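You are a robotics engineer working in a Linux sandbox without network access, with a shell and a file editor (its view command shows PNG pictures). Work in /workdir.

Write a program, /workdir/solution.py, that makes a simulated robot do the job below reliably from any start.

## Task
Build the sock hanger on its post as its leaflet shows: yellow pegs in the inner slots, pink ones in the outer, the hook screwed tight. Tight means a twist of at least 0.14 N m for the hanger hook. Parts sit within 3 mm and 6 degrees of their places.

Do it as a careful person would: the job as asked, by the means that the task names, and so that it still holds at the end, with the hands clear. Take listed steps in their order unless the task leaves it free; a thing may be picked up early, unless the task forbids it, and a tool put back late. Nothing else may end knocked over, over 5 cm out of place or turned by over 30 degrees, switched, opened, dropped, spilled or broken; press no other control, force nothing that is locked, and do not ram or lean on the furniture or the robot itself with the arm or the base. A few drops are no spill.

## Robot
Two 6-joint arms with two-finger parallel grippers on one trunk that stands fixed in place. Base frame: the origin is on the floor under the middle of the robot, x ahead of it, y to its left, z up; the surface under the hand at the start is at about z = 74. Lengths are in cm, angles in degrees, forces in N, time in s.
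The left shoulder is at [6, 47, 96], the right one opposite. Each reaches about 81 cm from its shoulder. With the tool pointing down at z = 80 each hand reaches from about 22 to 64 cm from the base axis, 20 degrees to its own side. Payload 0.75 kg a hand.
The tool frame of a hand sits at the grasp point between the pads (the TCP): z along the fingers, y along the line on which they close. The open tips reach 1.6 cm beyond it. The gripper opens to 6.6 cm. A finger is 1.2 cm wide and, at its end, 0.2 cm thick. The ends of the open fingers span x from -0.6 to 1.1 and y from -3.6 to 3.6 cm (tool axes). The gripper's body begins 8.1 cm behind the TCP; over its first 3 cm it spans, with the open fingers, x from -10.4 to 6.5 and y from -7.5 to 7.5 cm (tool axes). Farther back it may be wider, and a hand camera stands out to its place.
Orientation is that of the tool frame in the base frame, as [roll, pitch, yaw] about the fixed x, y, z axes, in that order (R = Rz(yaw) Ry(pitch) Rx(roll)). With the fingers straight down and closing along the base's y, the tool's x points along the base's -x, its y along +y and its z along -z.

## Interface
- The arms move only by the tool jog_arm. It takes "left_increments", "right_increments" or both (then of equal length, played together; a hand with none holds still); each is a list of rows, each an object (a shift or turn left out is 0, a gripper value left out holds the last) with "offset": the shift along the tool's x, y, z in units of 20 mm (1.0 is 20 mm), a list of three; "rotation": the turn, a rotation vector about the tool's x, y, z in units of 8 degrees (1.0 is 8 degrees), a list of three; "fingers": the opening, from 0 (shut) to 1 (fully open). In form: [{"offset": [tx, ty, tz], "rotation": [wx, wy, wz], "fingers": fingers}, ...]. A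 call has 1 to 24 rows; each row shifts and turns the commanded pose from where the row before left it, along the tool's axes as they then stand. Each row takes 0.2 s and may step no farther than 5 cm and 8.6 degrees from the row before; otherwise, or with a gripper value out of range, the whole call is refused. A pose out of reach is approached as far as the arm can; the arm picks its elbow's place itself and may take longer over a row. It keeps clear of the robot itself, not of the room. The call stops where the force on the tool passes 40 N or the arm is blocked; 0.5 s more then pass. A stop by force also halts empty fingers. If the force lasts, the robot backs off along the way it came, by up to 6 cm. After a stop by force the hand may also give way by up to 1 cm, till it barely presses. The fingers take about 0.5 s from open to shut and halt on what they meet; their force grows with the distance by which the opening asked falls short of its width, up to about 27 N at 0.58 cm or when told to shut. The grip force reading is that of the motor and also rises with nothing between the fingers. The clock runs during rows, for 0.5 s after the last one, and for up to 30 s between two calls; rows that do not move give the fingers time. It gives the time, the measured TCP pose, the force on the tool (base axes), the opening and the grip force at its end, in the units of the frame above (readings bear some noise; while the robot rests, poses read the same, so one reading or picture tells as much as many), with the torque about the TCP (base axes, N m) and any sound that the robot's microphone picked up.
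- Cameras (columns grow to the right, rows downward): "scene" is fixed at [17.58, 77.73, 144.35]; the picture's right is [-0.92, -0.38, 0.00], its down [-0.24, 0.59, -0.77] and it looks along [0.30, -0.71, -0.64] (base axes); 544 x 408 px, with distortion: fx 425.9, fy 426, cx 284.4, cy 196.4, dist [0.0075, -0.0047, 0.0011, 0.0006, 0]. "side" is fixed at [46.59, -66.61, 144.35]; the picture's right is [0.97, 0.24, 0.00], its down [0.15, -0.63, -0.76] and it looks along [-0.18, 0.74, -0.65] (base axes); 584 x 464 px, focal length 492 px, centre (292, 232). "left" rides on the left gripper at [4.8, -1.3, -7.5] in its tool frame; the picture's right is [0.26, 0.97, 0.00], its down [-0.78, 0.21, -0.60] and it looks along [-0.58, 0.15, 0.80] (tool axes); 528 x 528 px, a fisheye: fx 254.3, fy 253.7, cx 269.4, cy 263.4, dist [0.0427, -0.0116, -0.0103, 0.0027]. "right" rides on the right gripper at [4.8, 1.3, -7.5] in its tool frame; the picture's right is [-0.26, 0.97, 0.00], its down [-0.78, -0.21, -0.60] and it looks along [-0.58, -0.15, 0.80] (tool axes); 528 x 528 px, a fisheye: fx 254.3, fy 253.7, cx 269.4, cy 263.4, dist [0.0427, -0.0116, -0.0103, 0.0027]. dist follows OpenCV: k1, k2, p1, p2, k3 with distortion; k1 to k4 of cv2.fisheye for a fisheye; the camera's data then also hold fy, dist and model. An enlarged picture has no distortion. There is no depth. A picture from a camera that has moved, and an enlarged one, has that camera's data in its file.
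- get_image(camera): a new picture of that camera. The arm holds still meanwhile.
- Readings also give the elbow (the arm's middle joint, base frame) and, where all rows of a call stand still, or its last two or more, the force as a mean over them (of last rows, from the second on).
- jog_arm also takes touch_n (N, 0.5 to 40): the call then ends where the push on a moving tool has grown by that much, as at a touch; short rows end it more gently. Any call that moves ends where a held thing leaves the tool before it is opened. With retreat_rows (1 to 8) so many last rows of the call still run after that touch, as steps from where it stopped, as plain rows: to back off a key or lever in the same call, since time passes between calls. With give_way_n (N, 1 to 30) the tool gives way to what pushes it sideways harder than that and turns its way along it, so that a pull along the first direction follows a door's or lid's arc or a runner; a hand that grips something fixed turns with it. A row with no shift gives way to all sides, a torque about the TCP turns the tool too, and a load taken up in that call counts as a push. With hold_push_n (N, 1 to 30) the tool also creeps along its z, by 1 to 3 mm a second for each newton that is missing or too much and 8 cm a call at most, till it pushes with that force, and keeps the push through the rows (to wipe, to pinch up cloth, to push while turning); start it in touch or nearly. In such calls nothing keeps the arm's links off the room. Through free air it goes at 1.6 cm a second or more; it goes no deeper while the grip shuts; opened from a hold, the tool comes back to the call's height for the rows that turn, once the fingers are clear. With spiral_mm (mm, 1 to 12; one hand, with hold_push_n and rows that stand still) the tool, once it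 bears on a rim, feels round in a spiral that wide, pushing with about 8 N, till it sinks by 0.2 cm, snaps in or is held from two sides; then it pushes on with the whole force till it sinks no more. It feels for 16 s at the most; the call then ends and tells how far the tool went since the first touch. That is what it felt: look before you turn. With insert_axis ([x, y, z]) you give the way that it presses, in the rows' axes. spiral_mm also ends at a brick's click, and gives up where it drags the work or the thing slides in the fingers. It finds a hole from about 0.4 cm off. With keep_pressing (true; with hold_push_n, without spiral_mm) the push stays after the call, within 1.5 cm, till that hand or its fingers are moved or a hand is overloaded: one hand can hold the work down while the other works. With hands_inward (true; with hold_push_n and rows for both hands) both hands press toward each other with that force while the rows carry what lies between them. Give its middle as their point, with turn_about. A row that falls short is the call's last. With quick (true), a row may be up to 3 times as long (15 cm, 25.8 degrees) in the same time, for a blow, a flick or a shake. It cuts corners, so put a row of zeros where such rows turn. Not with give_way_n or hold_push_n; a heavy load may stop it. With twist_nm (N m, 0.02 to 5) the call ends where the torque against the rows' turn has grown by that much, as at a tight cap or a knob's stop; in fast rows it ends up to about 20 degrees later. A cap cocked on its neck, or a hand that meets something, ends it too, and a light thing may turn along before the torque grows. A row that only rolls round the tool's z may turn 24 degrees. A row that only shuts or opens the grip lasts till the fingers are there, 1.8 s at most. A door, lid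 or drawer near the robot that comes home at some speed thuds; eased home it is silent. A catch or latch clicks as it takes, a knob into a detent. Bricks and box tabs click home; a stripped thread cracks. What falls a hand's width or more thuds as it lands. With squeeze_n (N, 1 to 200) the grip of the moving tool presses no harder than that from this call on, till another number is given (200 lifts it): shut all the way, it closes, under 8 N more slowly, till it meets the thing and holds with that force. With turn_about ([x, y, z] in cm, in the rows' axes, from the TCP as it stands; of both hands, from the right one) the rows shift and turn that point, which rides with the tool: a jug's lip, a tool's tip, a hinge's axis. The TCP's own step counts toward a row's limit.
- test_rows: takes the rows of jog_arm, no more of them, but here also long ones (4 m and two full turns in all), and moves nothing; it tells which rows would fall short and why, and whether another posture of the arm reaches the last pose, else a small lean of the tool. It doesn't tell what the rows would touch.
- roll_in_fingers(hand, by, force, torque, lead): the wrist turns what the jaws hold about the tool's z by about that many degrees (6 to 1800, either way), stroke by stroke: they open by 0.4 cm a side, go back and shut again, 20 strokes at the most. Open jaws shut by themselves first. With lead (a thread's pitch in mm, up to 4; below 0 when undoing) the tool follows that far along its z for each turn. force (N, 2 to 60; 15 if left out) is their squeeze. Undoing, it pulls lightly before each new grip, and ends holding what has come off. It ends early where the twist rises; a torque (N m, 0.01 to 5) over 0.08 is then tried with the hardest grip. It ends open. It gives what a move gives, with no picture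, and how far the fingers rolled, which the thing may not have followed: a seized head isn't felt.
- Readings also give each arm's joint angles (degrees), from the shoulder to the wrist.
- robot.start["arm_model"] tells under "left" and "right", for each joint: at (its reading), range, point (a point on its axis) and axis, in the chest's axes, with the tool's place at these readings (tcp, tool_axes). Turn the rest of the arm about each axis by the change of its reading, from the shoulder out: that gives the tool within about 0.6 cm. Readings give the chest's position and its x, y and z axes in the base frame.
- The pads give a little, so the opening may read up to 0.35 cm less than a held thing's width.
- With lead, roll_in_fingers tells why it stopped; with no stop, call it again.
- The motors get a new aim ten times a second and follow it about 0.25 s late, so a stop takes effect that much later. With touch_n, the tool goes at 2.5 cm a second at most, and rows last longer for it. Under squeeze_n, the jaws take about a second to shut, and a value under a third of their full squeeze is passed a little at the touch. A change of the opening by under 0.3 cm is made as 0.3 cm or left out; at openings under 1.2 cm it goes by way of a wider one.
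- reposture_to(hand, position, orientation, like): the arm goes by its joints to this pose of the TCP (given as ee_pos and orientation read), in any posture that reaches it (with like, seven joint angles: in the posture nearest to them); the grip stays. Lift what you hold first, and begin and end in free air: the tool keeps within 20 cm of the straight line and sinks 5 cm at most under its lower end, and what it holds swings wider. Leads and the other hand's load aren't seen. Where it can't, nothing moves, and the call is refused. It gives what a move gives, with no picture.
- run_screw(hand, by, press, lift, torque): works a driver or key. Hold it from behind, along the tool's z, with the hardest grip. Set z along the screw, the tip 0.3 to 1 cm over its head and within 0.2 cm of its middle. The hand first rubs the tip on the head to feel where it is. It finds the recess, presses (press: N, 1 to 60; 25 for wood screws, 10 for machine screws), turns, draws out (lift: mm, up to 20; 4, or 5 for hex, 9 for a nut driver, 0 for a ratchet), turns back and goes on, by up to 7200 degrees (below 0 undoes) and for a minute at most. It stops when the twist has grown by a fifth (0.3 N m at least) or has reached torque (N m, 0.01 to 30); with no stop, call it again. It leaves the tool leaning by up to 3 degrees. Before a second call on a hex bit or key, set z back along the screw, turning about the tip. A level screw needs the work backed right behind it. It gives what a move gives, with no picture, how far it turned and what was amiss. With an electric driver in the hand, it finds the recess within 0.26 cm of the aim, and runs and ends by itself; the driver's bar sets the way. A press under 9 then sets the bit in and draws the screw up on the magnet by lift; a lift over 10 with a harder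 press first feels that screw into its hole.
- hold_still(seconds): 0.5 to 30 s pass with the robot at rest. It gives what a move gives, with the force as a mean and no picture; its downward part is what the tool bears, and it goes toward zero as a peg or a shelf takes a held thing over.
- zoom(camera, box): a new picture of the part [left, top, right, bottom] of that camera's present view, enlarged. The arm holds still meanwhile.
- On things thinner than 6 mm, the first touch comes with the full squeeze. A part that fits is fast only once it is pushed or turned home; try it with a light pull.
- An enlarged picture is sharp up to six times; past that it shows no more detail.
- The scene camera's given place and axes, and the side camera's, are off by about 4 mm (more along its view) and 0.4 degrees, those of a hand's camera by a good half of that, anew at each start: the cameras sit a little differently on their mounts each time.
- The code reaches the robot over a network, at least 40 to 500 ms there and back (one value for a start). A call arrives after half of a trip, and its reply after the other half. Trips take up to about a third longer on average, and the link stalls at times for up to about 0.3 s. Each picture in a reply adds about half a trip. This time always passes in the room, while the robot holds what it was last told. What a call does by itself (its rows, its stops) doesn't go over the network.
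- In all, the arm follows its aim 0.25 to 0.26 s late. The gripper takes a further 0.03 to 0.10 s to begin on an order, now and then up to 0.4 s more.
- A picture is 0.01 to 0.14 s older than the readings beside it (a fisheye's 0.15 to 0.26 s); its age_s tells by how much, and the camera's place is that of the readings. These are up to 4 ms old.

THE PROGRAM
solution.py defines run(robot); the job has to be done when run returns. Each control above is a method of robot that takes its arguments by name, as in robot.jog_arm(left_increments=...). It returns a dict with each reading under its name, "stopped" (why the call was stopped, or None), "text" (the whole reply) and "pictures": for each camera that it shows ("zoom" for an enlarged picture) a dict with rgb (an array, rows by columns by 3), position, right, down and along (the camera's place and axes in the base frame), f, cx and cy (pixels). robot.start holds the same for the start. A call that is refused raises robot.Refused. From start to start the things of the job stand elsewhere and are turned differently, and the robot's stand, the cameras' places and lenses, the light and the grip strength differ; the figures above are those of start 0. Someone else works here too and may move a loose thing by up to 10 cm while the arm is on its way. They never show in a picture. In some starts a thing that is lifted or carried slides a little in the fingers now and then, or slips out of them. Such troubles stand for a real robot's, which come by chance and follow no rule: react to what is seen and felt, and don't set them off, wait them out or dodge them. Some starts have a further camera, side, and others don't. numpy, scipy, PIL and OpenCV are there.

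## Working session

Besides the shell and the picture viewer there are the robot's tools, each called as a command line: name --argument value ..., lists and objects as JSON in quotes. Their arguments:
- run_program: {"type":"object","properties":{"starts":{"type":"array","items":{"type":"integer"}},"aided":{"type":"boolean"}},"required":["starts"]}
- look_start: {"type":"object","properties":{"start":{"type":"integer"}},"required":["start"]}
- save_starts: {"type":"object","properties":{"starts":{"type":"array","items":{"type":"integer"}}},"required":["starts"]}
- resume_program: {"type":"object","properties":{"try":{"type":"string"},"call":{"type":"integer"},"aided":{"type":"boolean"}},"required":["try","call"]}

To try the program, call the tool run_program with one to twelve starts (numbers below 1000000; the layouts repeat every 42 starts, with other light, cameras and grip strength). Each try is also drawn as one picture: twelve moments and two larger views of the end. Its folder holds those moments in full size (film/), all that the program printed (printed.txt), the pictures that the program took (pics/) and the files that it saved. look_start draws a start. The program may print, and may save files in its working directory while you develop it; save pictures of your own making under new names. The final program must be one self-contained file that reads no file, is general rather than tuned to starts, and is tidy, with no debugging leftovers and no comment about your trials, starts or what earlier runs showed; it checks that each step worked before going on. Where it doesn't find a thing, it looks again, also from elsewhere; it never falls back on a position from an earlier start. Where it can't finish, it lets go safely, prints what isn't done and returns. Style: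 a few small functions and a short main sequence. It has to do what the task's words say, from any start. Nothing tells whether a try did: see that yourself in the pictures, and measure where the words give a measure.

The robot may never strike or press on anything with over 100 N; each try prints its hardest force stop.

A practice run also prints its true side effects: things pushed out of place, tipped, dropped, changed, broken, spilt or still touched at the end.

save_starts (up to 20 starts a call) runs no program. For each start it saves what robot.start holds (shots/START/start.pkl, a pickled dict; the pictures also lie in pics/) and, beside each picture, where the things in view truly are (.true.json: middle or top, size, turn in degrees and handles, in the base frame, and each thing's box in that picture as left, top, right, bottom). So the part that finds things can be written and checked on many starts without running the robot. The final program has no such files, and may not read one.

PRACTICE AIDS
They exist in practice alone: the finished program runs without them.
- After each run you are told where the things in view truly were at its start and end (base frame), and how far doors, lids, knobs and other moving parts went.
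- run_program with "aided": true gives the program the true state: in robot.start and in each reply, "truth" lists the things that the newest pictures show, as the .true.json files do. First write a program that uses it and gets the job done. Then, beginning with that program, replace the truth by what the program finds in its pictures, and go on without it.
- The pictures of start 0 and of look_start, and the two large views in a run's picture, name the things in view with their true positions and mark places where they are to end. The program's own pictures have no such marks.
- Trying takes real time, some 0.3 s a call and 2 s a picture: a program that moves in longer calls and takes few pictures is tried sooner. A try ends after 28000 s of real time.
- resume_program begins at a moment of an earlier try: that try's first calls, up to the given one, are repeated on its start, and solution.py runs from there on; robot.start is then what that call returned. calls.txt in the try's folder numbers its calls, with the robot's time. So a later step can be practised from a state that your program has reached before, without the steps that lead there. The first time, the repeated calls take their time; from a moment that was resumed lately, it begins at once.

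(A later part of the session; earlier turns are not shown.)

View /workdir/a.png

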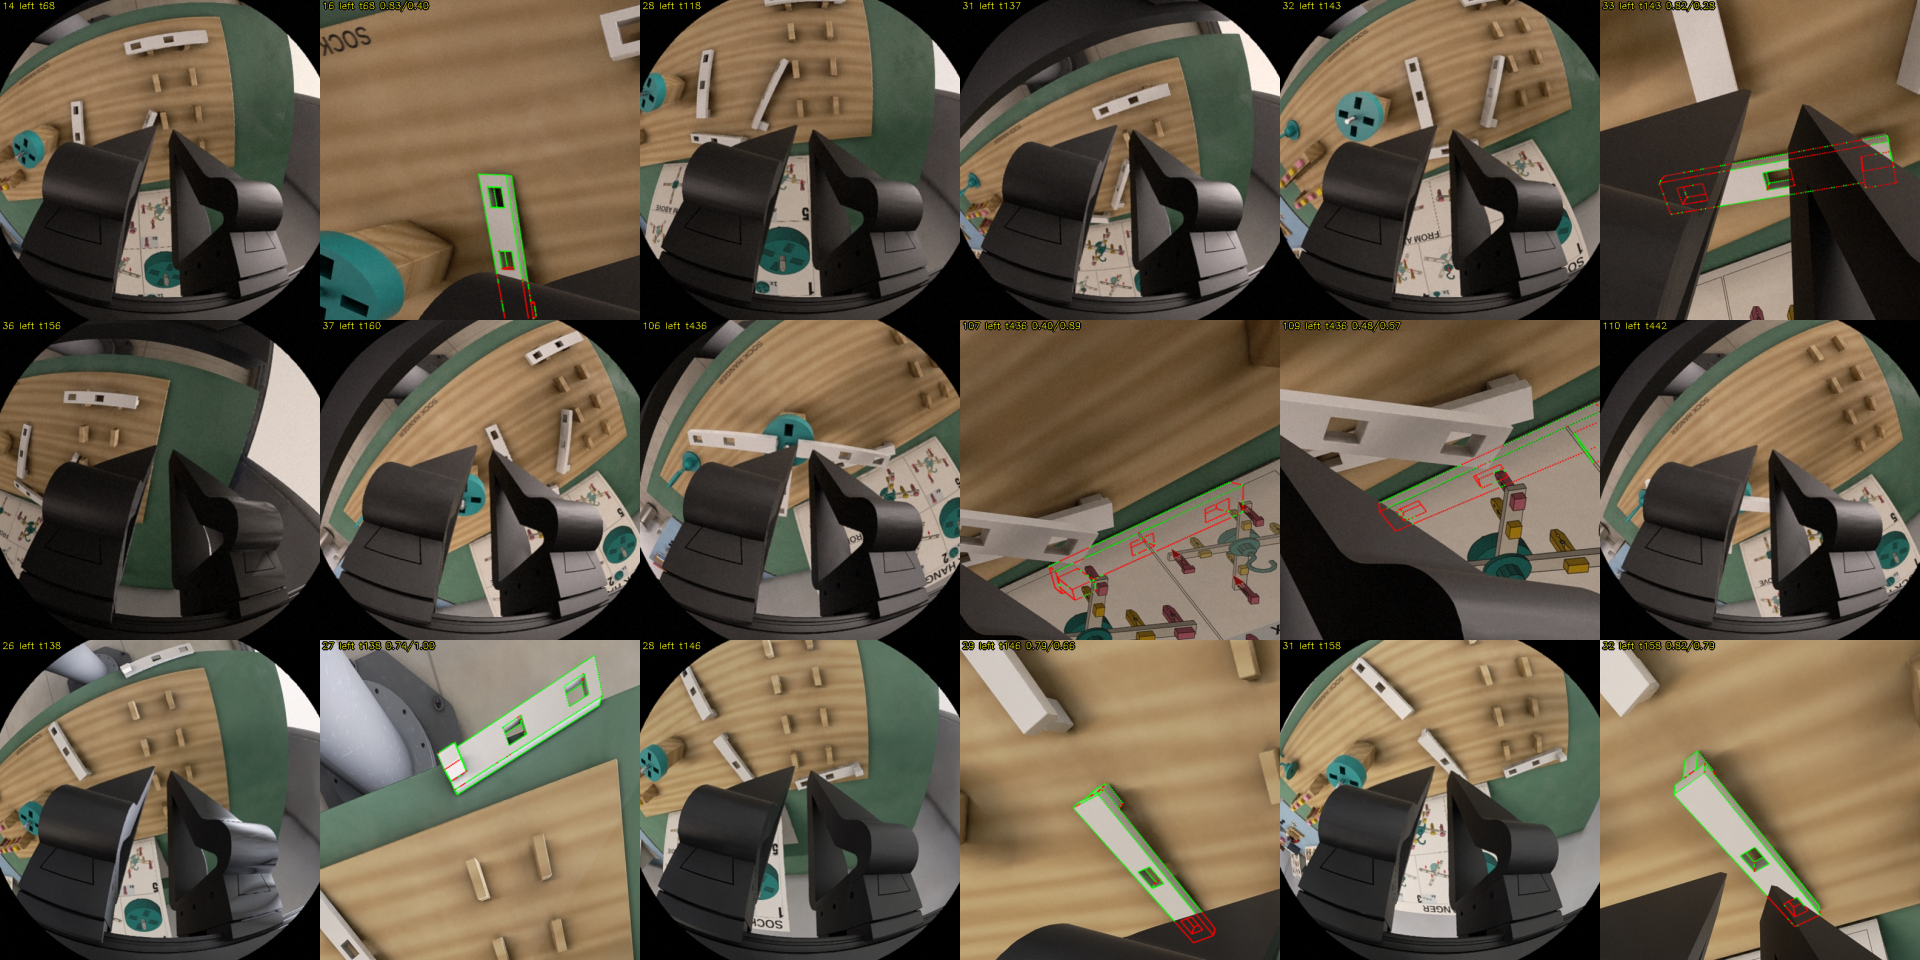

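```bash
cd /workdir && ls && wc -l src/* && cat src/10_* src/20_* src/30_*
```

```text
a.png
b.png
build.py
dev
mont.py
old
pics
runs
shots
solution.py
src
start0
summ.py
  172 src/10_geometry.py
  104 src/20_parts.py
  197 src/30_vision.py
   38 src/40_kinematics.py
  133 src/50_hand.py
   89 src/60_scene.py
  179 src/70_finding.py
  101 src/75_survey.py
  105 src/78_fitting.py
  179 src/80_planning.py
  189 src/85_skills.py
  126 src/90_job.py
 1612 total
import contextlib
import copy
import functools
import heapq
import itertools

import cv2
import numpy as np
from scipy.optimize import least_squares
from scipy.spatial import ConvexHull
from scipy.spatial.transform import Rotation

# ---------------------------------------------------------------- geometry (cm, degrees, 4 x 4 poses)

X, Y, Z = np.eye(3)
inv = np.linalg.inv
norm = np.linalg.norm


def unit(v):
    return v / np.maximum(norm(v, axis=-1, keepdims=True), 1e-9)


def soft(value, low, high):
    return np.clip((value - low) / (high - low), 0, 1)


def shift(v):
    pose = np.tile(np.eye(4), np.shape(v)[:-1] + (1, 1))
    pose[..., :3, 3] = v
    return pose


def turn(rotvec):
    pose = shift(0 * rotvec)
    matrices = Rotation.from_rotvec(np.reshape(rotvec, (-1, 3)), degrees=True).as_matrix()
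    pose[..., :3, :3] = matrices.reshape(pose.shape[:-2] + (3, 3))
    return pose


def frame(origin, y, z):
    """The pose at origin with this z axis and, as nearly as can be, this y axis."""
    z = unit(np.asarray(z, float))
    x = unit(np.cross(y, z))
    pose = shift(origin)
    pose[:3, :3] = np.column_stack([x, np.cross(z, x), z])
    return pose


def apply(pose, points):
    return points @ pose[:3, :3].T + pose[:3, 3]


def rotvec(pose):
    return Rotation.from_matrix(pose[:3, :3]).as_rotvec(degrees=True)


def angle(a, b):
    return np.degrees(np.arccos(np.clip(unit(a) @ unit(b), -1, 1)))


def gap(a, b):
    """Distance and angle between two poses."""
    return norm(a[:3, 3] - b[:3, 3]), norm(rotvec(inv(a) @ b))


def blend(a, b, share):
    pose = a @ turn(share * rotvec(inv(a) @ b))
    pose[:3, 3] = a[:3, 3] + share * (b[:3, 3] - a[:3, 3])
    return pose


def box(xs, ys, zs):
    return np.array(list(itertools.product(xs, ys, zs)), float)


def ring(radius, z, count=36):
    a = np.arange(count) * 2 * np.pi / count
    return np.column_stack([radius * np.cos(a), radius * np.sin(a), np.full(count, z)])


def cylinder(radius, low, high, count=24):
    return np.vstack([ring(radius, low, count), ring(radius, high, count)])


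def rect(xs, ys, z):
    return box(xs, ys, [z])[[0, 1, 3, 2]]


def loop(points, radius=0.0):
    return [(a, b, radius) for a, b in zip(points, np.roll(points, -1, 0))]


def prism(low, high, radius=0.0):
    return loop(low, radius) + loop(high, radius) + [(a, b, radius) for a, b in zip(low, high)]


class Solids:
    """Convex bodies, each given by its corners. rim holds points along their edges, about grain apart."""

    def __init__(self, bodies, grain=0.5):
        self.corners = [np.asarray(b, float) for b in bodies]
        hulls = [ConvexHull(b) for b in self.corners]
        planes = [np.unique(hull.equations.round(5), axis=0) for hull in hulls]
        self.first = np.cumsum([0] + [len(p) for p in planes[:-1]])
        self.planes = np.vstack(planes).astype(np.float32)
        self.extent = np.vstack(self.corners)
        self.low, self.high = self.extent.min(0), self.extent.max(0)
        self.middle = (self.low + self.high) / 2
        self.size = norm(self.extent - self.middle, axis=1).max()
        lines = [np.linspace(a, b, 2 + int(norm(b - a) / grain))
                 for hull in hulls for face in hull.simplices for a, b, _ in loop(hull.points[face])]
        points = np.vstack([self.extent] + lines)
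        self.rim = points[np.unique((points / grain).round(), axis=0, return_index=True)[1]]

    def heights(self, points):
        return points.astype(np.float32) @ self.planes[:, :3].T + self.planes[:, 3]

    def distance(self, points):
        """How far each point lies outside (negative: inside)."""
        return np.maximum.reduceat(self.heights(points), self.first, axis=-1).min(-1)

    def nearest(self, points, most):
        """The least distance of these points, or most if that is less."""
        points = points[((points > self.low - most) & (points < self.high + most)).all(1)]
        return min(most, self.distance(points).min()) if len(points) else most

    def cut(self, points, eye, grow=0.0):
        """Whether a body lies on the line from each point to the eye."""
        near, far = self.heights(points) - grow, self.heights(eye) - grow
        with np.errstate(divide='ignore', invalid='ignore'):
            t = near / (near - far)
        enter = np.where(near > 0, np.where(far > 0, 2, t), 0)
        leave = np.where((near <= 0) & (far > 0), t, 1)
        return (np.maximum.reduceat(enter, self.first, axis=1)
                < np.minimum.reduceat(leave, self.first, axis=1)).any(1)


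class Shape(Solids):
    """A part: its bodies, its colour, and points on its edges (round ones have a radius)."""

    def __init__(self, colour, bodies, edges, spacing=0.14):
        super().__init__(bodies)
        self.colour = colour
        samples = []
        for a, b, radius in edges:
            count = max(1, round(norm(b - a) / spacing))
            for share in (np.arange(count) + 0.5) / count:
                for r in {radius, -radius}:
                    samples.append([*(a + share * (b - a)), *unit(b - a), r])
        samples = np.array(samples)
        self.points, self.tangents, self.radii = samples[:, :3], samples[:, 3:6], samples[:, 6:]

    def outline(self, eye):
        """The edge points that an eye (in the part's frame) sees, with their tangents."""
        points = self.points + self.radii * unit(np.cross(self.tangents, eye - self.points))
        seen = ~self.cut(points, eye, -0.012)
        return points[seen], self.tangents[seen]


def clearance(bodies, obstacles, most):
    """The least distance between two lists of (solids, pose), or most if that is less."""
    for other, place in obstacles:
        back = inv(place)
        for solids, pose in bodies:
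            pose = back @ pose
            middle = apply(pose, solids.middle)
            if norm(middle - np.clip(middle, other.low, other.high)) < solids.size + most:
                most = solids.nearest(apply(inv(pose), other.rim), other.nearest(apply(pose, solids.rim), most))
                if most <= 0:
                    return most
    return most
# ---------------------------------------------------------------- the parts, the board and the gripper

SLOTS = {'yellow': 7.8, 'pink': 13.2}  # the slots' distances from the hub's axis
ARM_TOP = 1.0
RING = 7.62  # how high the middle of the hook's ring is
TIP = np.array([0.33, 0, 1.6])  # between the fingers' ends, in the tool frame
CAMERA = np.array([4.8, 0, -7.5])  # about where it rides
WIDE_OPEN = 6.6


def hub_shape():
    """Origin: the middle of the top face. The sockets lie on the x and y axes."""
    edges = loop(ring(3.6, 0, 72)) + loop(ring(3.6, -2.2, 72)) + [(-2.2 * Z, 0 * Z, 3.6), (Z, 2.3 * Z, 0.4)]
    for k in range(4):
        edges += loop(apply(turn(90 * k * Z), rect((1.27, 2.93), (-0.53, 0.53), 0)))
    return Shape('teal', [cylinder(3.6, -2.2, 0), cylinder(0.4, 0, 2.4, 12)], edges)


def arm_shapes():
    """An arm, and its tenon's edges alone; in the hub's frame, as it sits in the socket on the x axis."""
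    (a0, a1), (b0, b1) = [(r - 0.83, r + 0.83) for r in SLOTS.values()]
    length, width, slot, height = (1.3, 15.0), (-1.1, 1.1), (-0.57, 0.57), (0, ARM_TOP)
    tenon = ((1.3, 2.9), (-0.5, 0.5), (-2.0, 0))
    bodies = [box(length, ys, height) for ys in ((-1.1, -0.57), (0.57, 1.1))] + [box(*tenon[:2], (-2.0, ARM_TOP))]
    bodies += [box(xs, width, height) for xs in ((1.3, a0), (a1, b0), (b1, 15.0))]
    edges = []
    for xs, ys, zs in ((length, width, height), tenon, ((a0, a1), slot, height), ((b0, b1), slot, height)):
        edges += prism(rect(xs, ys, zs[0]), rect(xs, ys, zs[1]))
    root, end = [rect(*tenon[:2], z) for z in (0, -2.0)]
    return Shape('white', bodies, edges), Shape('white', bodies, loop(end) + [(a, b, 0) for a, b in zip(root, end)], 0.07)


def peg_shapes(colour):
    """A peg, and its head alone. Origin: under the middle of the head."""
    core, bevel = ((-0.95, 0.95), (-0.53, 0.53), (0.15, 1.05)), 0.15
    outward = unit(np.array([v for v in itertools.product((-1.0, 0, 1), repeat=3) if any(v)]))
    head = (box(*core)[:, None] + bevel * outward).reshape(-1, 3)
    neck, knee, tip = [rect((-x, x), (-0.5, 0.5), z) for x, z in ((0.75, 0), (0.75, -4.8), (0.33, -5.8))]
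    edges = prism(*[rect(*core[:2], z) for z in core[2]], bevel)
    body = loop(neck) + loop(tip) + [(a, b, 0) for a, b in zip([*neck, *knee], [*knee, *tip])]
    return Shape(colour, [head, np.vstack([neck, knee, tip])], edges + body, 0.1), Shape(colour, [head], edges, 0.07)


def hook_shape():
    """Origin: under the middle of the disc. The wire lies in the x-z plane."""
    sweep = np.radians(np.linspace(235, -20, 9))
    wire = np.vstack([3.25 * Z, 4.8 * Z, RING * Z + 2.2 * np.column_stack([np.cos(sweep), 0 * sweep, np.sin(sweep)])])
    foot, shoulder, neck = [ring(radius, z, 12) for radius, z in ((1.4, 0.6), (1.4, 2.55), (0.5, 3.25))]
    bodies = [cylinder(2.8, 0, 0.6), np.vstack([foot, shoulder, neck])]
    edges = loop(ring(2.8, 0, 48)) + loop(ring(2.8, 0.6, 48)) + loop(foot)
    edges += [(0 * Z, 0.6 * Z, 2.8), (0.6 * Z, 2.55 * Z, 1.38)]
    for a, b in zip(wire, wire[1:]):
        bodies.append(apply(frame(a, Y, b - a), cylinder(0.38, 0, norm(b - a), 8)))
        edges.append((a, b, 0.38))
    return Shape('teal', bodies, edges)


HUB, (ARM, TENON), HOOK = hub_shape(), arm_shapes(), hook_shape()
FLIP = shift(ARM_TOP * Z) @ turn(180 * X)  # turns an arm upside down
HEADS = dict(map(peg_shapes, SLOTS))  # what shows of each kind of peg over its rack
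PEGS = {shape.colour: shape for shape in HEADS}
NAMES = {ARM: 'arm', HOOK: 'hook', **{shape: colour + ' peg' for colour, shape in PEGS.items()}}

# The board's frame: its origin is the hub's, x points away from the robot and y along the board.
BOARD_TOP, TABLE_TOP, RACK_TOP = -9.6, -10.5, -3.2
BOARD_X, BOARD_Y, RACK_X = (-16.3, 17.3), (-41, 41), (-0.5, 7.5)
GROUND = Solids([box((-60, 60), (-80, 80), (TABLE_TOP - 9, TABLE_TOP)),
                 box(BOARD_X, BOARD_Y, (TABLE_TOP - 9, BOARD_TOP))], 200)
POST = Solids([apply(turn(45 * Z), box((-2.3, 2.3), (-2.3, 2.3), (BOARD_TOP, -2.2)))], 0.8)
RACKS = Solids([box((x - 1.25, x + 1.25), (-38.7, -18.4), (RACK_TOP - 1, RACK_TOP)) for x in RACK_X]
               + [box((x - 1.25, x + 1.25), ys, (BOARD_TOP, RACK_TOP)) for x in RACK_X
                  for ys in ((-38.7, -37.7), (-19.4, -18.4))], 0.8)
RESTS = Solids([box((x - 1.6, x + 1.6), (y - 0.4, y + 0.4), (BOARD_TOP, BOARD_TOP + 2.4))
                for x in (-10.8, -3.8, 3.2, 10.2) for y in (26.3, 32.8)], 0.8)
LEAFLET = Solids([np.vstack([box((18.3, 42), (-22.7, 22.7), [TABLE_TOP]), box((37, 42), (-24, 24), [17])])], 3)
STAND = Solids([box((-40, 18), (-65, 65), (0, 84))], 200)  # what the robot stands on, in the base frame


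def blade(opening, side):
    """A finger's end and its section 4.7 cm farther back."""
    sections = (((-0.17, 0.84), (0, 0.146), 1.6), ((-2.02, 1.71), (0.55, 2.45), -3.1))
    return [(rect(*section) + opening / 2 * Y) * [1, side, 1] for section in sections]


@functools.cache
def fingers(opening):
    bodies, edges = [], []
    for side in (-1, 1):
        tip, middle = blade(opening, side)
        ys = side * (opening / 2 + np.array([0.7, 2.85]))
        knuckle = np.vstack([middle, box((-2.8, 2.9), ys, (-4.1, -5.3)), box((-2.1, 2.1), ys, [-7.7])])
        bodies += [np.vstack([tip, middle]), knuckle]
        edges += loop(tip) + [(a, a + 0.7 * (b - a), 0) for a, b in zip(tip, middle)]
    return Shape('grey', bodies, edges, 0.1)


RAIL = Solids([box((-2.4, 2.4), (-8, 8), (-10.5, -7.5))], 1.0)
HOUSING = Solids([box((2, 6.7), (-2.4, 2.4), (-10.3, -7.0)), box((-4.2, 2.5), (-2.5, 2.5), (-14, -8.3)),
                  box((-10.5, -4), (-2.8, 2.8), (-14.6, -10)), cylinder(4.2, -24, -14, 8)], 1.0)
LIMBS = Solids([box((-3, 9), (-5, 5), (0, 33))], 3), Solids([cylinder(3.8, -3, 30, 8)], 3)


def gripper(pose, opening):
    return [(fingers(round(opening, 1)), pose), (RAIL, pose), (HOUSING, pose)]
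# ---------------------------------------------------------------- pictures and fitting parts to them


class View:
    """One picture with its camera. pose is the camera's place in the base frame, as read."""

    def __init__(self, picture):
        self.pose = shift(picture['position'])
        self.pose[:3, :3] = Rotation.from_matrix(
            np.column_stack([picture[k] for k in ('right', 'down', 'along')])).as_matrix()
        self.focal = np.array([picture['f'], picture.get('fy', picture['f'])])
        self.centre = np.array([picture['cx'], picture['cy']]) - 0.5
        self.fisheye = picture['dist'] if picture.get('model') == 'fisheye' else None
        self.rgb = picture['rgb']
        self.image = cv2.GaussianBlur(self.rgb.astype(np.float32), (0, 0), 0.8) + 12
        self.masks = {}
        self.screens = []

    def bend(self, theta):
        return theta * np.polyval([*self.fisheye[::-1], 1], theta ** 2)

    def project(self, points):
        """Pixels of points given in the camera's frame."""
        flat = points[..., :2]
        if self.fisheye is None:
            return flat / np.maximum(points[..., 2:], 0.1) * self.focal + self.centre
        theta = np.arctan2(norm(flat, axis=-1, keepdims=True), points[..., 2:])
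        return unit(flat) * self.bend(np.minimum(theta, 1.4)) * self.focal + self.centre

    def rays(self, pixels):
        flat = (pixels - self.centre) / self.focal
        if self.fisheye is None:
            return unit(np.concatenate([flat, np.ones_like(flat[..., :1])], -1))
        table = np.linspace(0, 1.4, 200)
        theta = np.interp(norm(flat, axis=-1, keepdims=True), self.bend(table), table)
        return np.concatenate([unit(flat) * np.sin(theta), np.cos(theta)], -1)

    def inside(self, pixels, margin=2):
        return ((pixels > margin) & (pixels < np.array(self.rgb.shape[1::-1]) - 1 - margin)).all(-1)

    def sees(self, points):
        return (self.inside(self.project(points)) & (points[:, 2] > 0)).any()

    def hidden(self):
        """The pixels that fingers and known parts cover."""
        covered = np.zeros(self.rgb.shape[:2], np.uint8)
        for solids, place, _ in self.screens:
            if isinstance(solids, Shape):
                covered |= silhouette(self, solids, place)
        return covered

    def mask(self, colour):
        """How well each pixel matches a part's colour, from 0 to 1."""
        if colour not in self.masks:
            r, g, b = np.moveaxis(np.log(self.image), 2, 0)
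            self.masks[colour] = {
                'teal': lambda: soft(np.minimum(g, b + 0.05) - r, 0.2, 0.42),
                'yellow': lambda: soft(g - b, 0.62, 0.95) * soft(r - g, 0.65, 0.45),
                'pink': lambda: soft(r - g, 0.22, 0.36) * soft(b - g, -0.12, 0.02),
                'white': lambda: soft(r - b, 0.42, 0.24) * soft(g - r, 0.12, 0.04) * soft(r - g, 0.3, 0.2)
                * soft(g, 4.1, 4.5),
                'grey': lambda: soft(r - b, 0.42, 0.24) * soft(g - r, 0.12, 0.04),
            }[colour]().astype(np.float32)
        return self.masks[colour]


def sample(image, pixels):
    return cv2.remap(image, pixels.astype(np.float32), None, cv2.INTER_LINEAR, borderMode=cv2.BORDER_REPLICATE)


def nudge(pose, pivot, step):
    """Shift a pose by step[:3] and turn it by step[3:] about a point, all in its own frame."""
    return pose @ shift(pivot + step[:3]) @ turn(step[3:]) @ shift(-pivot)


class EdgeScan:
    """Edge strength across a part's outline, for a part at a pose in the camera's frame."""

    def __init__(self, view, shape, pose, span, most=420):
        eye = inv(pose)[:3, 3]
        points, tangents = shape.outline(eye)
        total = len(points)
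        keep = view.inside(view.project(apply(pose, points))) & (norm(np.cross(tangents, unit(eye - points)), axis=1) > 0.2)
        for solids, place, grow in view.screens:
            keep &= ~solids.cut(apply(inv(place) @ pose, points), inv(place)[:3, 3], grow)
        self.share = keep.sum() / max(total, 1)
        keep = np.flatnonzero(keep)[::max(1, int(np.ceil(keep.sum() / most)))]
        self.view, self.points, tangents = view, points[keep], tangents[keep]
        if len(keep) < 12:
            self.share = 0
            return
        self.pixels = view.project(apply(pose, self.points))
        along = unit(view.project(apply(pose, self.points + 0.01 * tangents)) - self.pixels)
        self.across = along[:, ::-1] * [-1, 1]
        self.steps = np.arange(-span - 1, span + 2)
        line = self.pixels[:, None] + self.steps[:, None] * self.across[:, None]
        tone = sum(sample(view.image, line + k * along[:, None]) for k in (-1.5, 0, 1.5)) / 3
        slope = norm(np.gradient(tone, axis=1), axis=2)
        strength = slope ** 2 / (slope ** 2 + (0.03 * tone.mean(2)) ** 2)
        strength *= (slope / (cv2.dilate(slope, np.ones((1, 5))) + 1e-6)) ** 4
        self.inner = True
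        for side in (-1, 1):
            beyond = apply(inv(pose), 200 * view.rays(self.pixels + 2 * side * self.across))
            solid = shape.cut(beyond, eye)
            match = sample(view.mask(shape.colour), line + 2.5 * side * self.across[:, None])
            strength *= np.where(solid[:, None], 0.35 + 0.65 * match, 1 - 0.6 * match)
            self.inner &= solid
        self.strength = strength * view.inside(line, 1)

    def offsets(self, pose):
        return ((self.view.project(apply(pose, self.points)) - self.pixels) * self.across).sum(1)

    def pull(self, pose, width):
        """For each point: how far off the likeliest edge lies, and how sure that is."""
        apart = self.steps - self.offsets(pose)[:, None]
        weight = self.strength * np.exp(-0.5 * (apart / width) ** 2)
        total = weight.sum(1)
        return (weight * apart).sum(1) / (total + 1e-9), total / (total + 0.25) * (~self.inner | (width < 5))

    def hits(self, pose):
        miss, sure = self.pull(pose, 1.0)
        return sure * (abs(miss) < 0.8)


class Fit:
    """A part's pose in the camera's frame, the share of its outline in view and how much of that matches."""

    def __init__(self, pose, share=0.0, match=0.0, info=None):
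        self.pose, self.share, self.match, self.info = pose, share, match, info


def fit(view, shape, guess, slack=(0.5, 4.0), span=12, axes=np.eye(3), start=None):
    """Draw a part's outline, from the guess or from another start, onto the edges within span pixels.

    slack: how far (cm, degrees) the guess may be off, along and about these axes of the part's frame."""
    pose, basis = guess if start is None else start, np.kron(np.eye(2), axes)
    stiffness = basis / np.concatenate([np.broadcast_to(s, 3) for s in slack]) ** 2.0 @ basis.T
    probes = [nudge(np.eye(4), shape.middle, 0.01 * e) for e in np.eye(6)]
    widths = [w for w in (24, 16, 11, 8, 5.5, 4, 2.8, 2, 1.4, 1.2) if w <= span / 2]
    for k, width in enumerate(widths):
        if k % 2 == 0:
            scan = EdgeScan(view, shape, pose, int(2.5 * width + 2))
            if not scan.share:
                return Fit(pose)
            slopes = np.column_stack([scan.offsets(pose @ probe) / 0.01 for probe in probes])
        for _ in range(4):
            miss, sure = scan.pull(pose, width)
            weighted = slopes.T * sure / (width + 1) ** 2 / 2
            away = inv(pose) @ guess
            back = np.concatenate([apply(away, shape.middle) - shape.middle, rotvec(away)])
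            info = weighted @ slopes
            pose = nudge(pose, shape.middle, 1.3 * np.linalg.solve(info + stiffness, weighted @ miss + stiffness @ back))
    return Fit(pose, scan.share, np.average(scan.hits(pose), weights=1 - 0.7 * scan.inner), info / 100 + stiffness)


def match_outlines(view, shape, poses, reach):
    """Slide the silhouette of each pose (all about one point) by up to reach over the part's colour.

    Gives the best score and its pose."""
    middle = apply(poses[0], shape.middle)
    facing = frame(0 * Z, Y, middle)
    cell = shape.size / 32
    focal, half, slide = norm(middle) / cell, 42, int(reach / cell) + 1
    axis = np.arange(-half - slide, half + slide + 1) / focal
    rays = apply(facing, np.dstack([*np.meshgrid(axis, axis), np.ones((len(axis),) * 2)]))
    pixels = view.project(rays)
    known = view.inside(pixels, 0) & (rays[..., 2] > 0.1)
    known &= sample(view.hidden(), pixels) == 0
    patch = np.where(known, 2 * sample(view.mask(shape.colour), pixels) - 1, -0.1).astype(np.float32)
    away = norm(np.dstack(np.mgrid[-slide:slide + 1, -slide:slide + 1]), axis=2) / slide
    found = []
    for pose in poses:
        stencil = np.zeros((2 * half + 1,) * 2, np.uint8)
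        local = inv(facing) @ pose
        for body in shape.corners:
            p = apply(local, body)
            corners = ((p[:, :2] / np.maximum(p[:, 2:], 0.1) * focal + half) * 8).astype(np.int32)
            cv2.fillConvexPoly(stencil, cv2.convexHull(corners), 1, shift=3)
        halo = cv2.dilate(stencil, np.ones((9, 9), np.uint8)) - stencil
        scores = cv2.matchTemplate(patch, (stencil - 0.5 * halo).astype(np.float32), cv2.TM_CCORR)
        scores -= 0.5 * halo.sum() + 0.05 * stencil.sum() * away ** 2
        row, col = np.unravel_index(scores.argmax(), scores.shape)
        moved = unit(apply(facing, np.array([col - slide, row - slide, focal]))) * norm(middle)
        found.append((scores[row, col] * cell ** 2, shift(moved - middle) @ pose))
    return max(found, key=lambda f: f[0])


def silhouette(view, solids, pose):
    """The pixels that bodies at this pose in the camera's frame cover."""
    covered = np.zeros(view.rgb.shape[:2], np.uint8)
    for body in solids.corners:
        points = apply(pose, body)
        points = (points[:, None] + np.linspace(0, 1, 9)[:, None, None, None] * (points - points[:, None])).reshape(-1, 3)
        points = points[points[:, 2] > 0.5]
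        if len(points):
            cv2.fillConvexPoly(covered, cv2.convexHull(np.clip(view.project(points), -3e4, 3e4).astype(np.int32)), 1)
    return covered
```

```bash
cd /workdir && cat src/40_* src/50_* src/60_*
```

```text
# ---------------------------------------------------------------- the arms' kinematics

UPPER_ARM, FOREARM, HAND = np.array([6.0, 0, 30]), 30.0, 20.0
AXES = np.array([Z, Y, Y, Z, Y, Z])
LOW = np.array([-175.0, -104, 2, -175, -105, -175])
HIGH = np.array([175.0, 70, 178, 175, 126, 175])
NEVER = np.inf  # the cost of what can't be done


def links(shoulder, joints):
    """The frames of the six joints and of the TCP, for one set of joint angles or for many."""
    joints = np.asarray(joints, float)
    pose = np.broadcast_to(shift(shoulder), joints.shape[:-1] + (4, 4))
    frames = []
    for k, link in enumerate((0 * Z, 0 * Z, UPPER_ARM, 0 * Z, FOREARM * Z, 0 * Z)):
        pose = pose @ shift(link) @ turn(joints[..., k, None] * AXES[k])
        frames.append(pose)
    return frames + [pose @ shift(HAND * Z)]


def solve(shoulder, poses):
    """Joint angles (elbow up, wrist bent down) for one TCP pose or for many; a stretched arm where it's too far."""
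    wrist = poses[..., :3, 3] - HAND * poses[..., :3, 2] - shoulder
    upper, kink = norm(UPPER_ARM), np.arctan2(UPPER_ARM[0], UPPER_ARM[2])
    bend = np.arccos(np.clip(((wrist ** 2).sum(-1) - upper ** 2 - FOREARM ** 2) / (2 * upper * FOREARM), -1, 1))
    waist = np.arctan2(wrist[..., 1], wrist[..., 0])
    lean = (np.arctan2(norm(wrist[..., :2], axis=-1), wrist[..., 2])
            - np.arctan2(FOREARM * np.sin(bend), upper + FOREARM * np.cos(bend)))
    forearm = turn(np.degrees(waist)[..., None] * Z) @ turn(np.degrees(lean + bend)[..., None] * Y)
    r = np.swapaxes(forearm[..., :3, :3], -1, -2) @ poses[..., :3, :3]
    return np.degrees(np.stack([waist, lean - kink, bend + kink, np.arctan2(r[..., 1, 2], r[..., 0, 2]),
                                np.arccos(np.clip(r[..., 2, 2], -1, 1)), np.arctan2(r[..., 2, 1], -r[..., 2, 0])], -1))


def strain(joints):
    """0 for an easy posture; it grows toward limits, a stretched elbow or a straight wrist, and is NEVER there."""
    spare = np.minimum(joints - [-90, -90, 30, -170, 11, -170], [90, 66.5, 170, 170, 121, 170] - joints)
    return np.where(spare.min(-1) > 0, (soft(spare, np.array([10, 8, 22, 25, 15, 25]), 0) ** 2).sum(-1), NEVER)
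# ---------------------------------------------------------------- a hand with its camera

SAG = np.array([0, -0.3, -0.15, 0, -0.05, 0])  # how far a joint's aim lies from where it rests, on average
FRICTION = np.array([0.12, 0.75, 0.4, 0.2, 0.25, 0.2])  # and how much farther ahead while it moves


class Trouble(Exception):
    """A step didn't work out."""


class Part:
    """play: by how many degrees the part may be turned from its known pose."""
    seated, play = False, 4.0

    def __init__(self, shape, pose):
        self.shape, self.pose = shape, pose


def read_pose(reply, name):
    pose = shift(reply[name + '_ee_pos'])
    pose[:3, :3] = Rotation.from_euler('xyz', reply[name + '_orientation'], degrees=True).as_matrix()
    return pose


def row_between(a, b):
    step = inv(a) @ b
    return {'offset': (step[:3, 3] / 2).tolist(), 'rotation': (rotvec(step) / 8).tolist()}


class Hand:
    """joints and pose are the readings put right by offsets; target is where the joints were last sent.

    held is the part in the fingers and grasp tells how it sits there."""

    def __init__(self, robot, name):
        self.robot, self.name = robot, name
        self.shoulder = np.add(robot.start['chest position'], robot.start['arm_model'][name]['point'][1])
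        self.home = np.array([-20.0 * np.sign(self.shoulder[1]), -18, 100, 0, 95, 0])
        self.lens = View(robot.start['pictures'][name])
        self.mount = self.given_mount = inv(read_pose(robot.start, name)) @ self.lens.pose
        self.offsets, self.bias = np.zeros(6), np.zeros(6)
        self.held = self.grasp = None
        self.update(robot.start)
        self.restart()

    def update(self, reply):
        self.reply, self.opening = reply, reply[self.name + '_grip_width']
        self.reading = solve(self.shoulder, read_pose(reply, self.name))
        self.joints = self.reading + self.offsets
        self.pose = self.pose_at(self.joints)
        if self.held:
            self.held.pose = self.pose @ inv(self.grasp.pose)

    def restart(self):
        """Go on from where the arm stands, as the robot does after a stop."""
        self.aim, self.target, self.way = self.reading, self.joints, np.zeros(6)

    def pose_at(self, joints):
        return links(self.shoulder, joints)[-1]

    def joints_for(self, poses):
        return solve(self.shoulder, poses)

    def jog(self, rows, **options):
        """Play rows; gives why the robot stopped, if it did."""
        for first in range(0, len(rows), 24):
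            self.update(self.robot.jog_arm(**{self.name + '_increments': rows[first:first + 24]}, **options))
            if self.reply['stopped']:
                self.restart()
                return self.reply['stopped']

    def follow(self, path, pace=3.5, still=2, **options):
        """Go through these joint angles, pace cm a row at most, aiming ahead of sag and friction."""
        poses = [self.pose_at(self.aim)]
        for joints in path:
            self.way = np.clip(self.way + (joints - self.target) / 0.2, -1, 1)
            aim = joints - self.offsets + SAG + FRICTION * self.way + self.bias
            for count in itertools.count(1):
                steps = self.pose_at(np.linspace(self.aim, aim, count + 1))
                if all(far <= pace and turned < 8.3 for far, turned in map(gap, steps, steps[1:])):
                    break
            poses += list(steps[1:])
            self.aim, self.target = aim, joints
        stopped = self.jog(list(map(row_between, poses, poses[1:])) + [{}] * still, **options)
        if stopped and not options:
            raise Trouble(f'the {self.name} hand was stopped: {stopped}')
        return stopped

    def line_to(self, pose, step=1.0, **options):
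        start = self.pose_at(self.target)
        far, turned = gap(start, pose)
        count = 1 + int(max(far / step, turned / 7))
        path = self.joints_for(np.array([blend(start, pose, (k + 1) / count) for k in range(count)]))
        if not ((path > LOW) & (path < HIGH)).all() or abs(np.diff([self.target, *path], axis=0)).max() > 40:
            raise Trouble(f"the {self.name} hand can't go straight there")
        return self.follow(path, **options)

    def miss(self):
        return gap(self.pose, self.pose_at(self.target))[0]

    def settle(self, within, tries=3):
        """In free air: correct the aim till the tool is this near to its target."""
        for _ in range(tries):
            if self.miss() < within or norm(self.reply[self.name + '_ft_force']) > 18:
                break
            self.bias = np.clip(self.bias + 0.8 * (self.target - self.joints), -2, 2)
            self.follow([self.target])

    def set_fingers(self, opening, **options):
        self.jog([{'fingers': min(opening / WIDE_OPEN, 1.0)}], **options)

    def bodies(self, joints=None, opening=None):
        """The gripper and the arm's links, as (solids, pose)."""
        frames = links(self.shoulder, self.joints if joints is None else joints)
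        return gripper(frames[-1], self.opening if opening is None else opening) + list(zip(LIMBS, frames[1:4:2]))

    def look(self, points=None):
        """A picture, enlarged around these points of the base frame if any are given."""
        if points is None:
            view = View(self.robot.get_image(camera=self.name)['pictures'][self.name])
        else:
            local = apply(inv(self.pose @ self.mount), points)
            flat = np.clip(local[:, :2] / np.maximum(local[:, 2:], 0.1), -1.25, 1.25)
            window = (flat.min(0) + flat.max(0)) / 2 + np.clip(np.ptp(flat, axis=0).max() / 2, 0.2, 0.75) * box(
                (-1, 1), (-1, 1), [0])[:, :2]
            pixels = self.lens.project(np.column_stack([window, np.ones(4)]))
            half = abs(pixels - pixels.mean(0)).mean()
            middle = np.clip(pixels.mean(0), half, np.array(self.lens.rgb.shape[1::-1]) - half)
            corners = [int(v) for v in (*(middle - half), *(middle + half))]
            view = View(self.robot.zoom(camera=self.name, box=corners)['pictures']['zoom'])
        view.reading = self.joints_for(view.pose @ inv(self.given_mount))
        view.pose = self.pose_at(view.reading + self.offsets) @ self.mount
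        return view
# ---------------------------------------------------------------- what stands where, and ways around it


class Scene:
    def __init__(self, robot):
        self.hands = [Hand(robot, name) for name in ('left', 'right')]
        self.hub = Part(HUB, shift([45, 0, 84.5]) @ turn(-45 * Z))  # only to steer by till the hub is found
        self.hub.seated, self.hub.play = True, 1.5
        self.parts, self.hints = [], []
        self.random = np.random.default_rng(0)

    @property
    def board(self):
        return self.hub.pose @ turn(45 * Z)

    def other(self, hand):
        return self.hands[hand is self.hands[0]]

    def forget(self, part):
        """Unless it is in a hand, a part has to be looked for again, first where it was."""
        if part in self.parts and all(hand.held is not part for hand in self.hands):
            self.parts.remove(part)
            self.hints.insert(0, apply(part.pose, part.shape.middle) * [1, 1, 0] + (self.board[2, 3] + BOARD_TOP) * Z)

    def shift_seated(self, part, pose):
        """Note where a seated part shows. The hub takes the board along, and all that is on it."""
        step = shift(apply(pose - part.pose, part.shape.middle))
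        for other in [part] + [other for other in self.parts if part is self.hub and other is not self.hands[0].held
                               and other is not self.hands[1].held]:
            other.pose = step @ other.pose

    def things(self, but=()):
        """All that isn't the robot's or in its hands, as (solids, pose)."""
        but = [*but, *(hand.held for hand in self.hands)]
        return ([(solids, self.board) for solids in (GROUND, POST, RACKS, RESTS, LEAFLET)] + [(STAND, np.eye(4))]
                + [(part.shape, part.pose) for part in [self.hub] + self.parts if part not in but])

    def obstacles(self, hand):
        other = self.other(hand)
        return self.things() + other.bodies() + ([(other.held.shape, other.held.pose)] if other.held else [])

    def room(self, hand, joints, most, obstacles=None):
        """The clearance of a hand, with what it holds, in this posture."""
        load = [(hand.held.shape, hand.pose_at(joints) @ inv(hand.grasp.pose))] if hand.held else []
        return clearance(load + hand.bodies(joints), obstacles or self.obstacles(hand), most)

    def is_free(self, hand, start, goal, margin):
        """Whether the way between two postures keeps the margin; toward ends that don't, less will do."""
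        obstacles = self.obstacles(hand)
        steps = np.linspace(start, goal, 2 + int((abs(goal - start) @ [1, 1, 0.8, 0.4, 0.4, 0.2]) / 1.5))
        ends = [self.room(hand, joints, margin, obstacles) for joints in (start, goal)]
        run = 0.25 * np.arange(len(steps))
        needs = np.minimum(margin, np.minimum(ends[0] + run, ends[1] + run[::-1]) - 0.3)
        return all(self.room(hand, steps[k], margin, obstacles) >= needs[k]
                   for k in self.random.permutation(len(steps)) if needs[k] > 0)

    def step_from(self, hand, joints):
        """A free step by chance, mostly up, back and toward home; None if it isn't free."""
        pose = shift(self.random.normal(4 * Z, 2.5)) @ hand.pose_at(joints) @ shift(-self.random.uniform(0, 4) * Z)
        step = hand.joints_for(pose)
        step += self.random.choice([0, 0, 0.3]) * self.random.random(6) * (hand.home - step)
        if strain(step) < NEVER and self.room(hand, step, 1.2) >= 1.2 and self.is_free(hand, joints, step, 1.0):
            return step

    def route(self, hand, goal):
        """Waypoints to a posture: steps branch out from both ends till two branches can be joined."""
        trees = [[hand.target]], [[goal]]
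        pairs = list(itertools.product(*trees))
        for k in range(400):
            for out, back in pairs:
                if self.is_free(hand, out[-1], back[-1], 2.0 if k < 200 else 1.2):
                    return out[1:] + back[::-1]
            tree, other = trees[k % 2], trees[1 - k % 2]
            stem = tree[self.random.integers(len(tree))]
            step, pairs = self.step_from(hand, stem[-1]), []
            if step is not None:
                tree.append(stem + [step])
                pairs = [(tree[-1], branch)[::1 - k % 2 * 2] for branch in other[:1] + other[1:][-3:]]
        raise Trouble(f'the {hand.name} hand finds no free way')

    def travel(self, hand, goal):
        hand.bias *= 0.5
        path = self.route(hand, goal)
        for joints in path:
            hand.follow([joints], pace=2.5 if hand.held else 4.0, still=2 * (joints is goal))

    def park(self, hand):
        if abs(hand.target - hand.home).max() > 3:
            self.travel(hand, hand.home)
```

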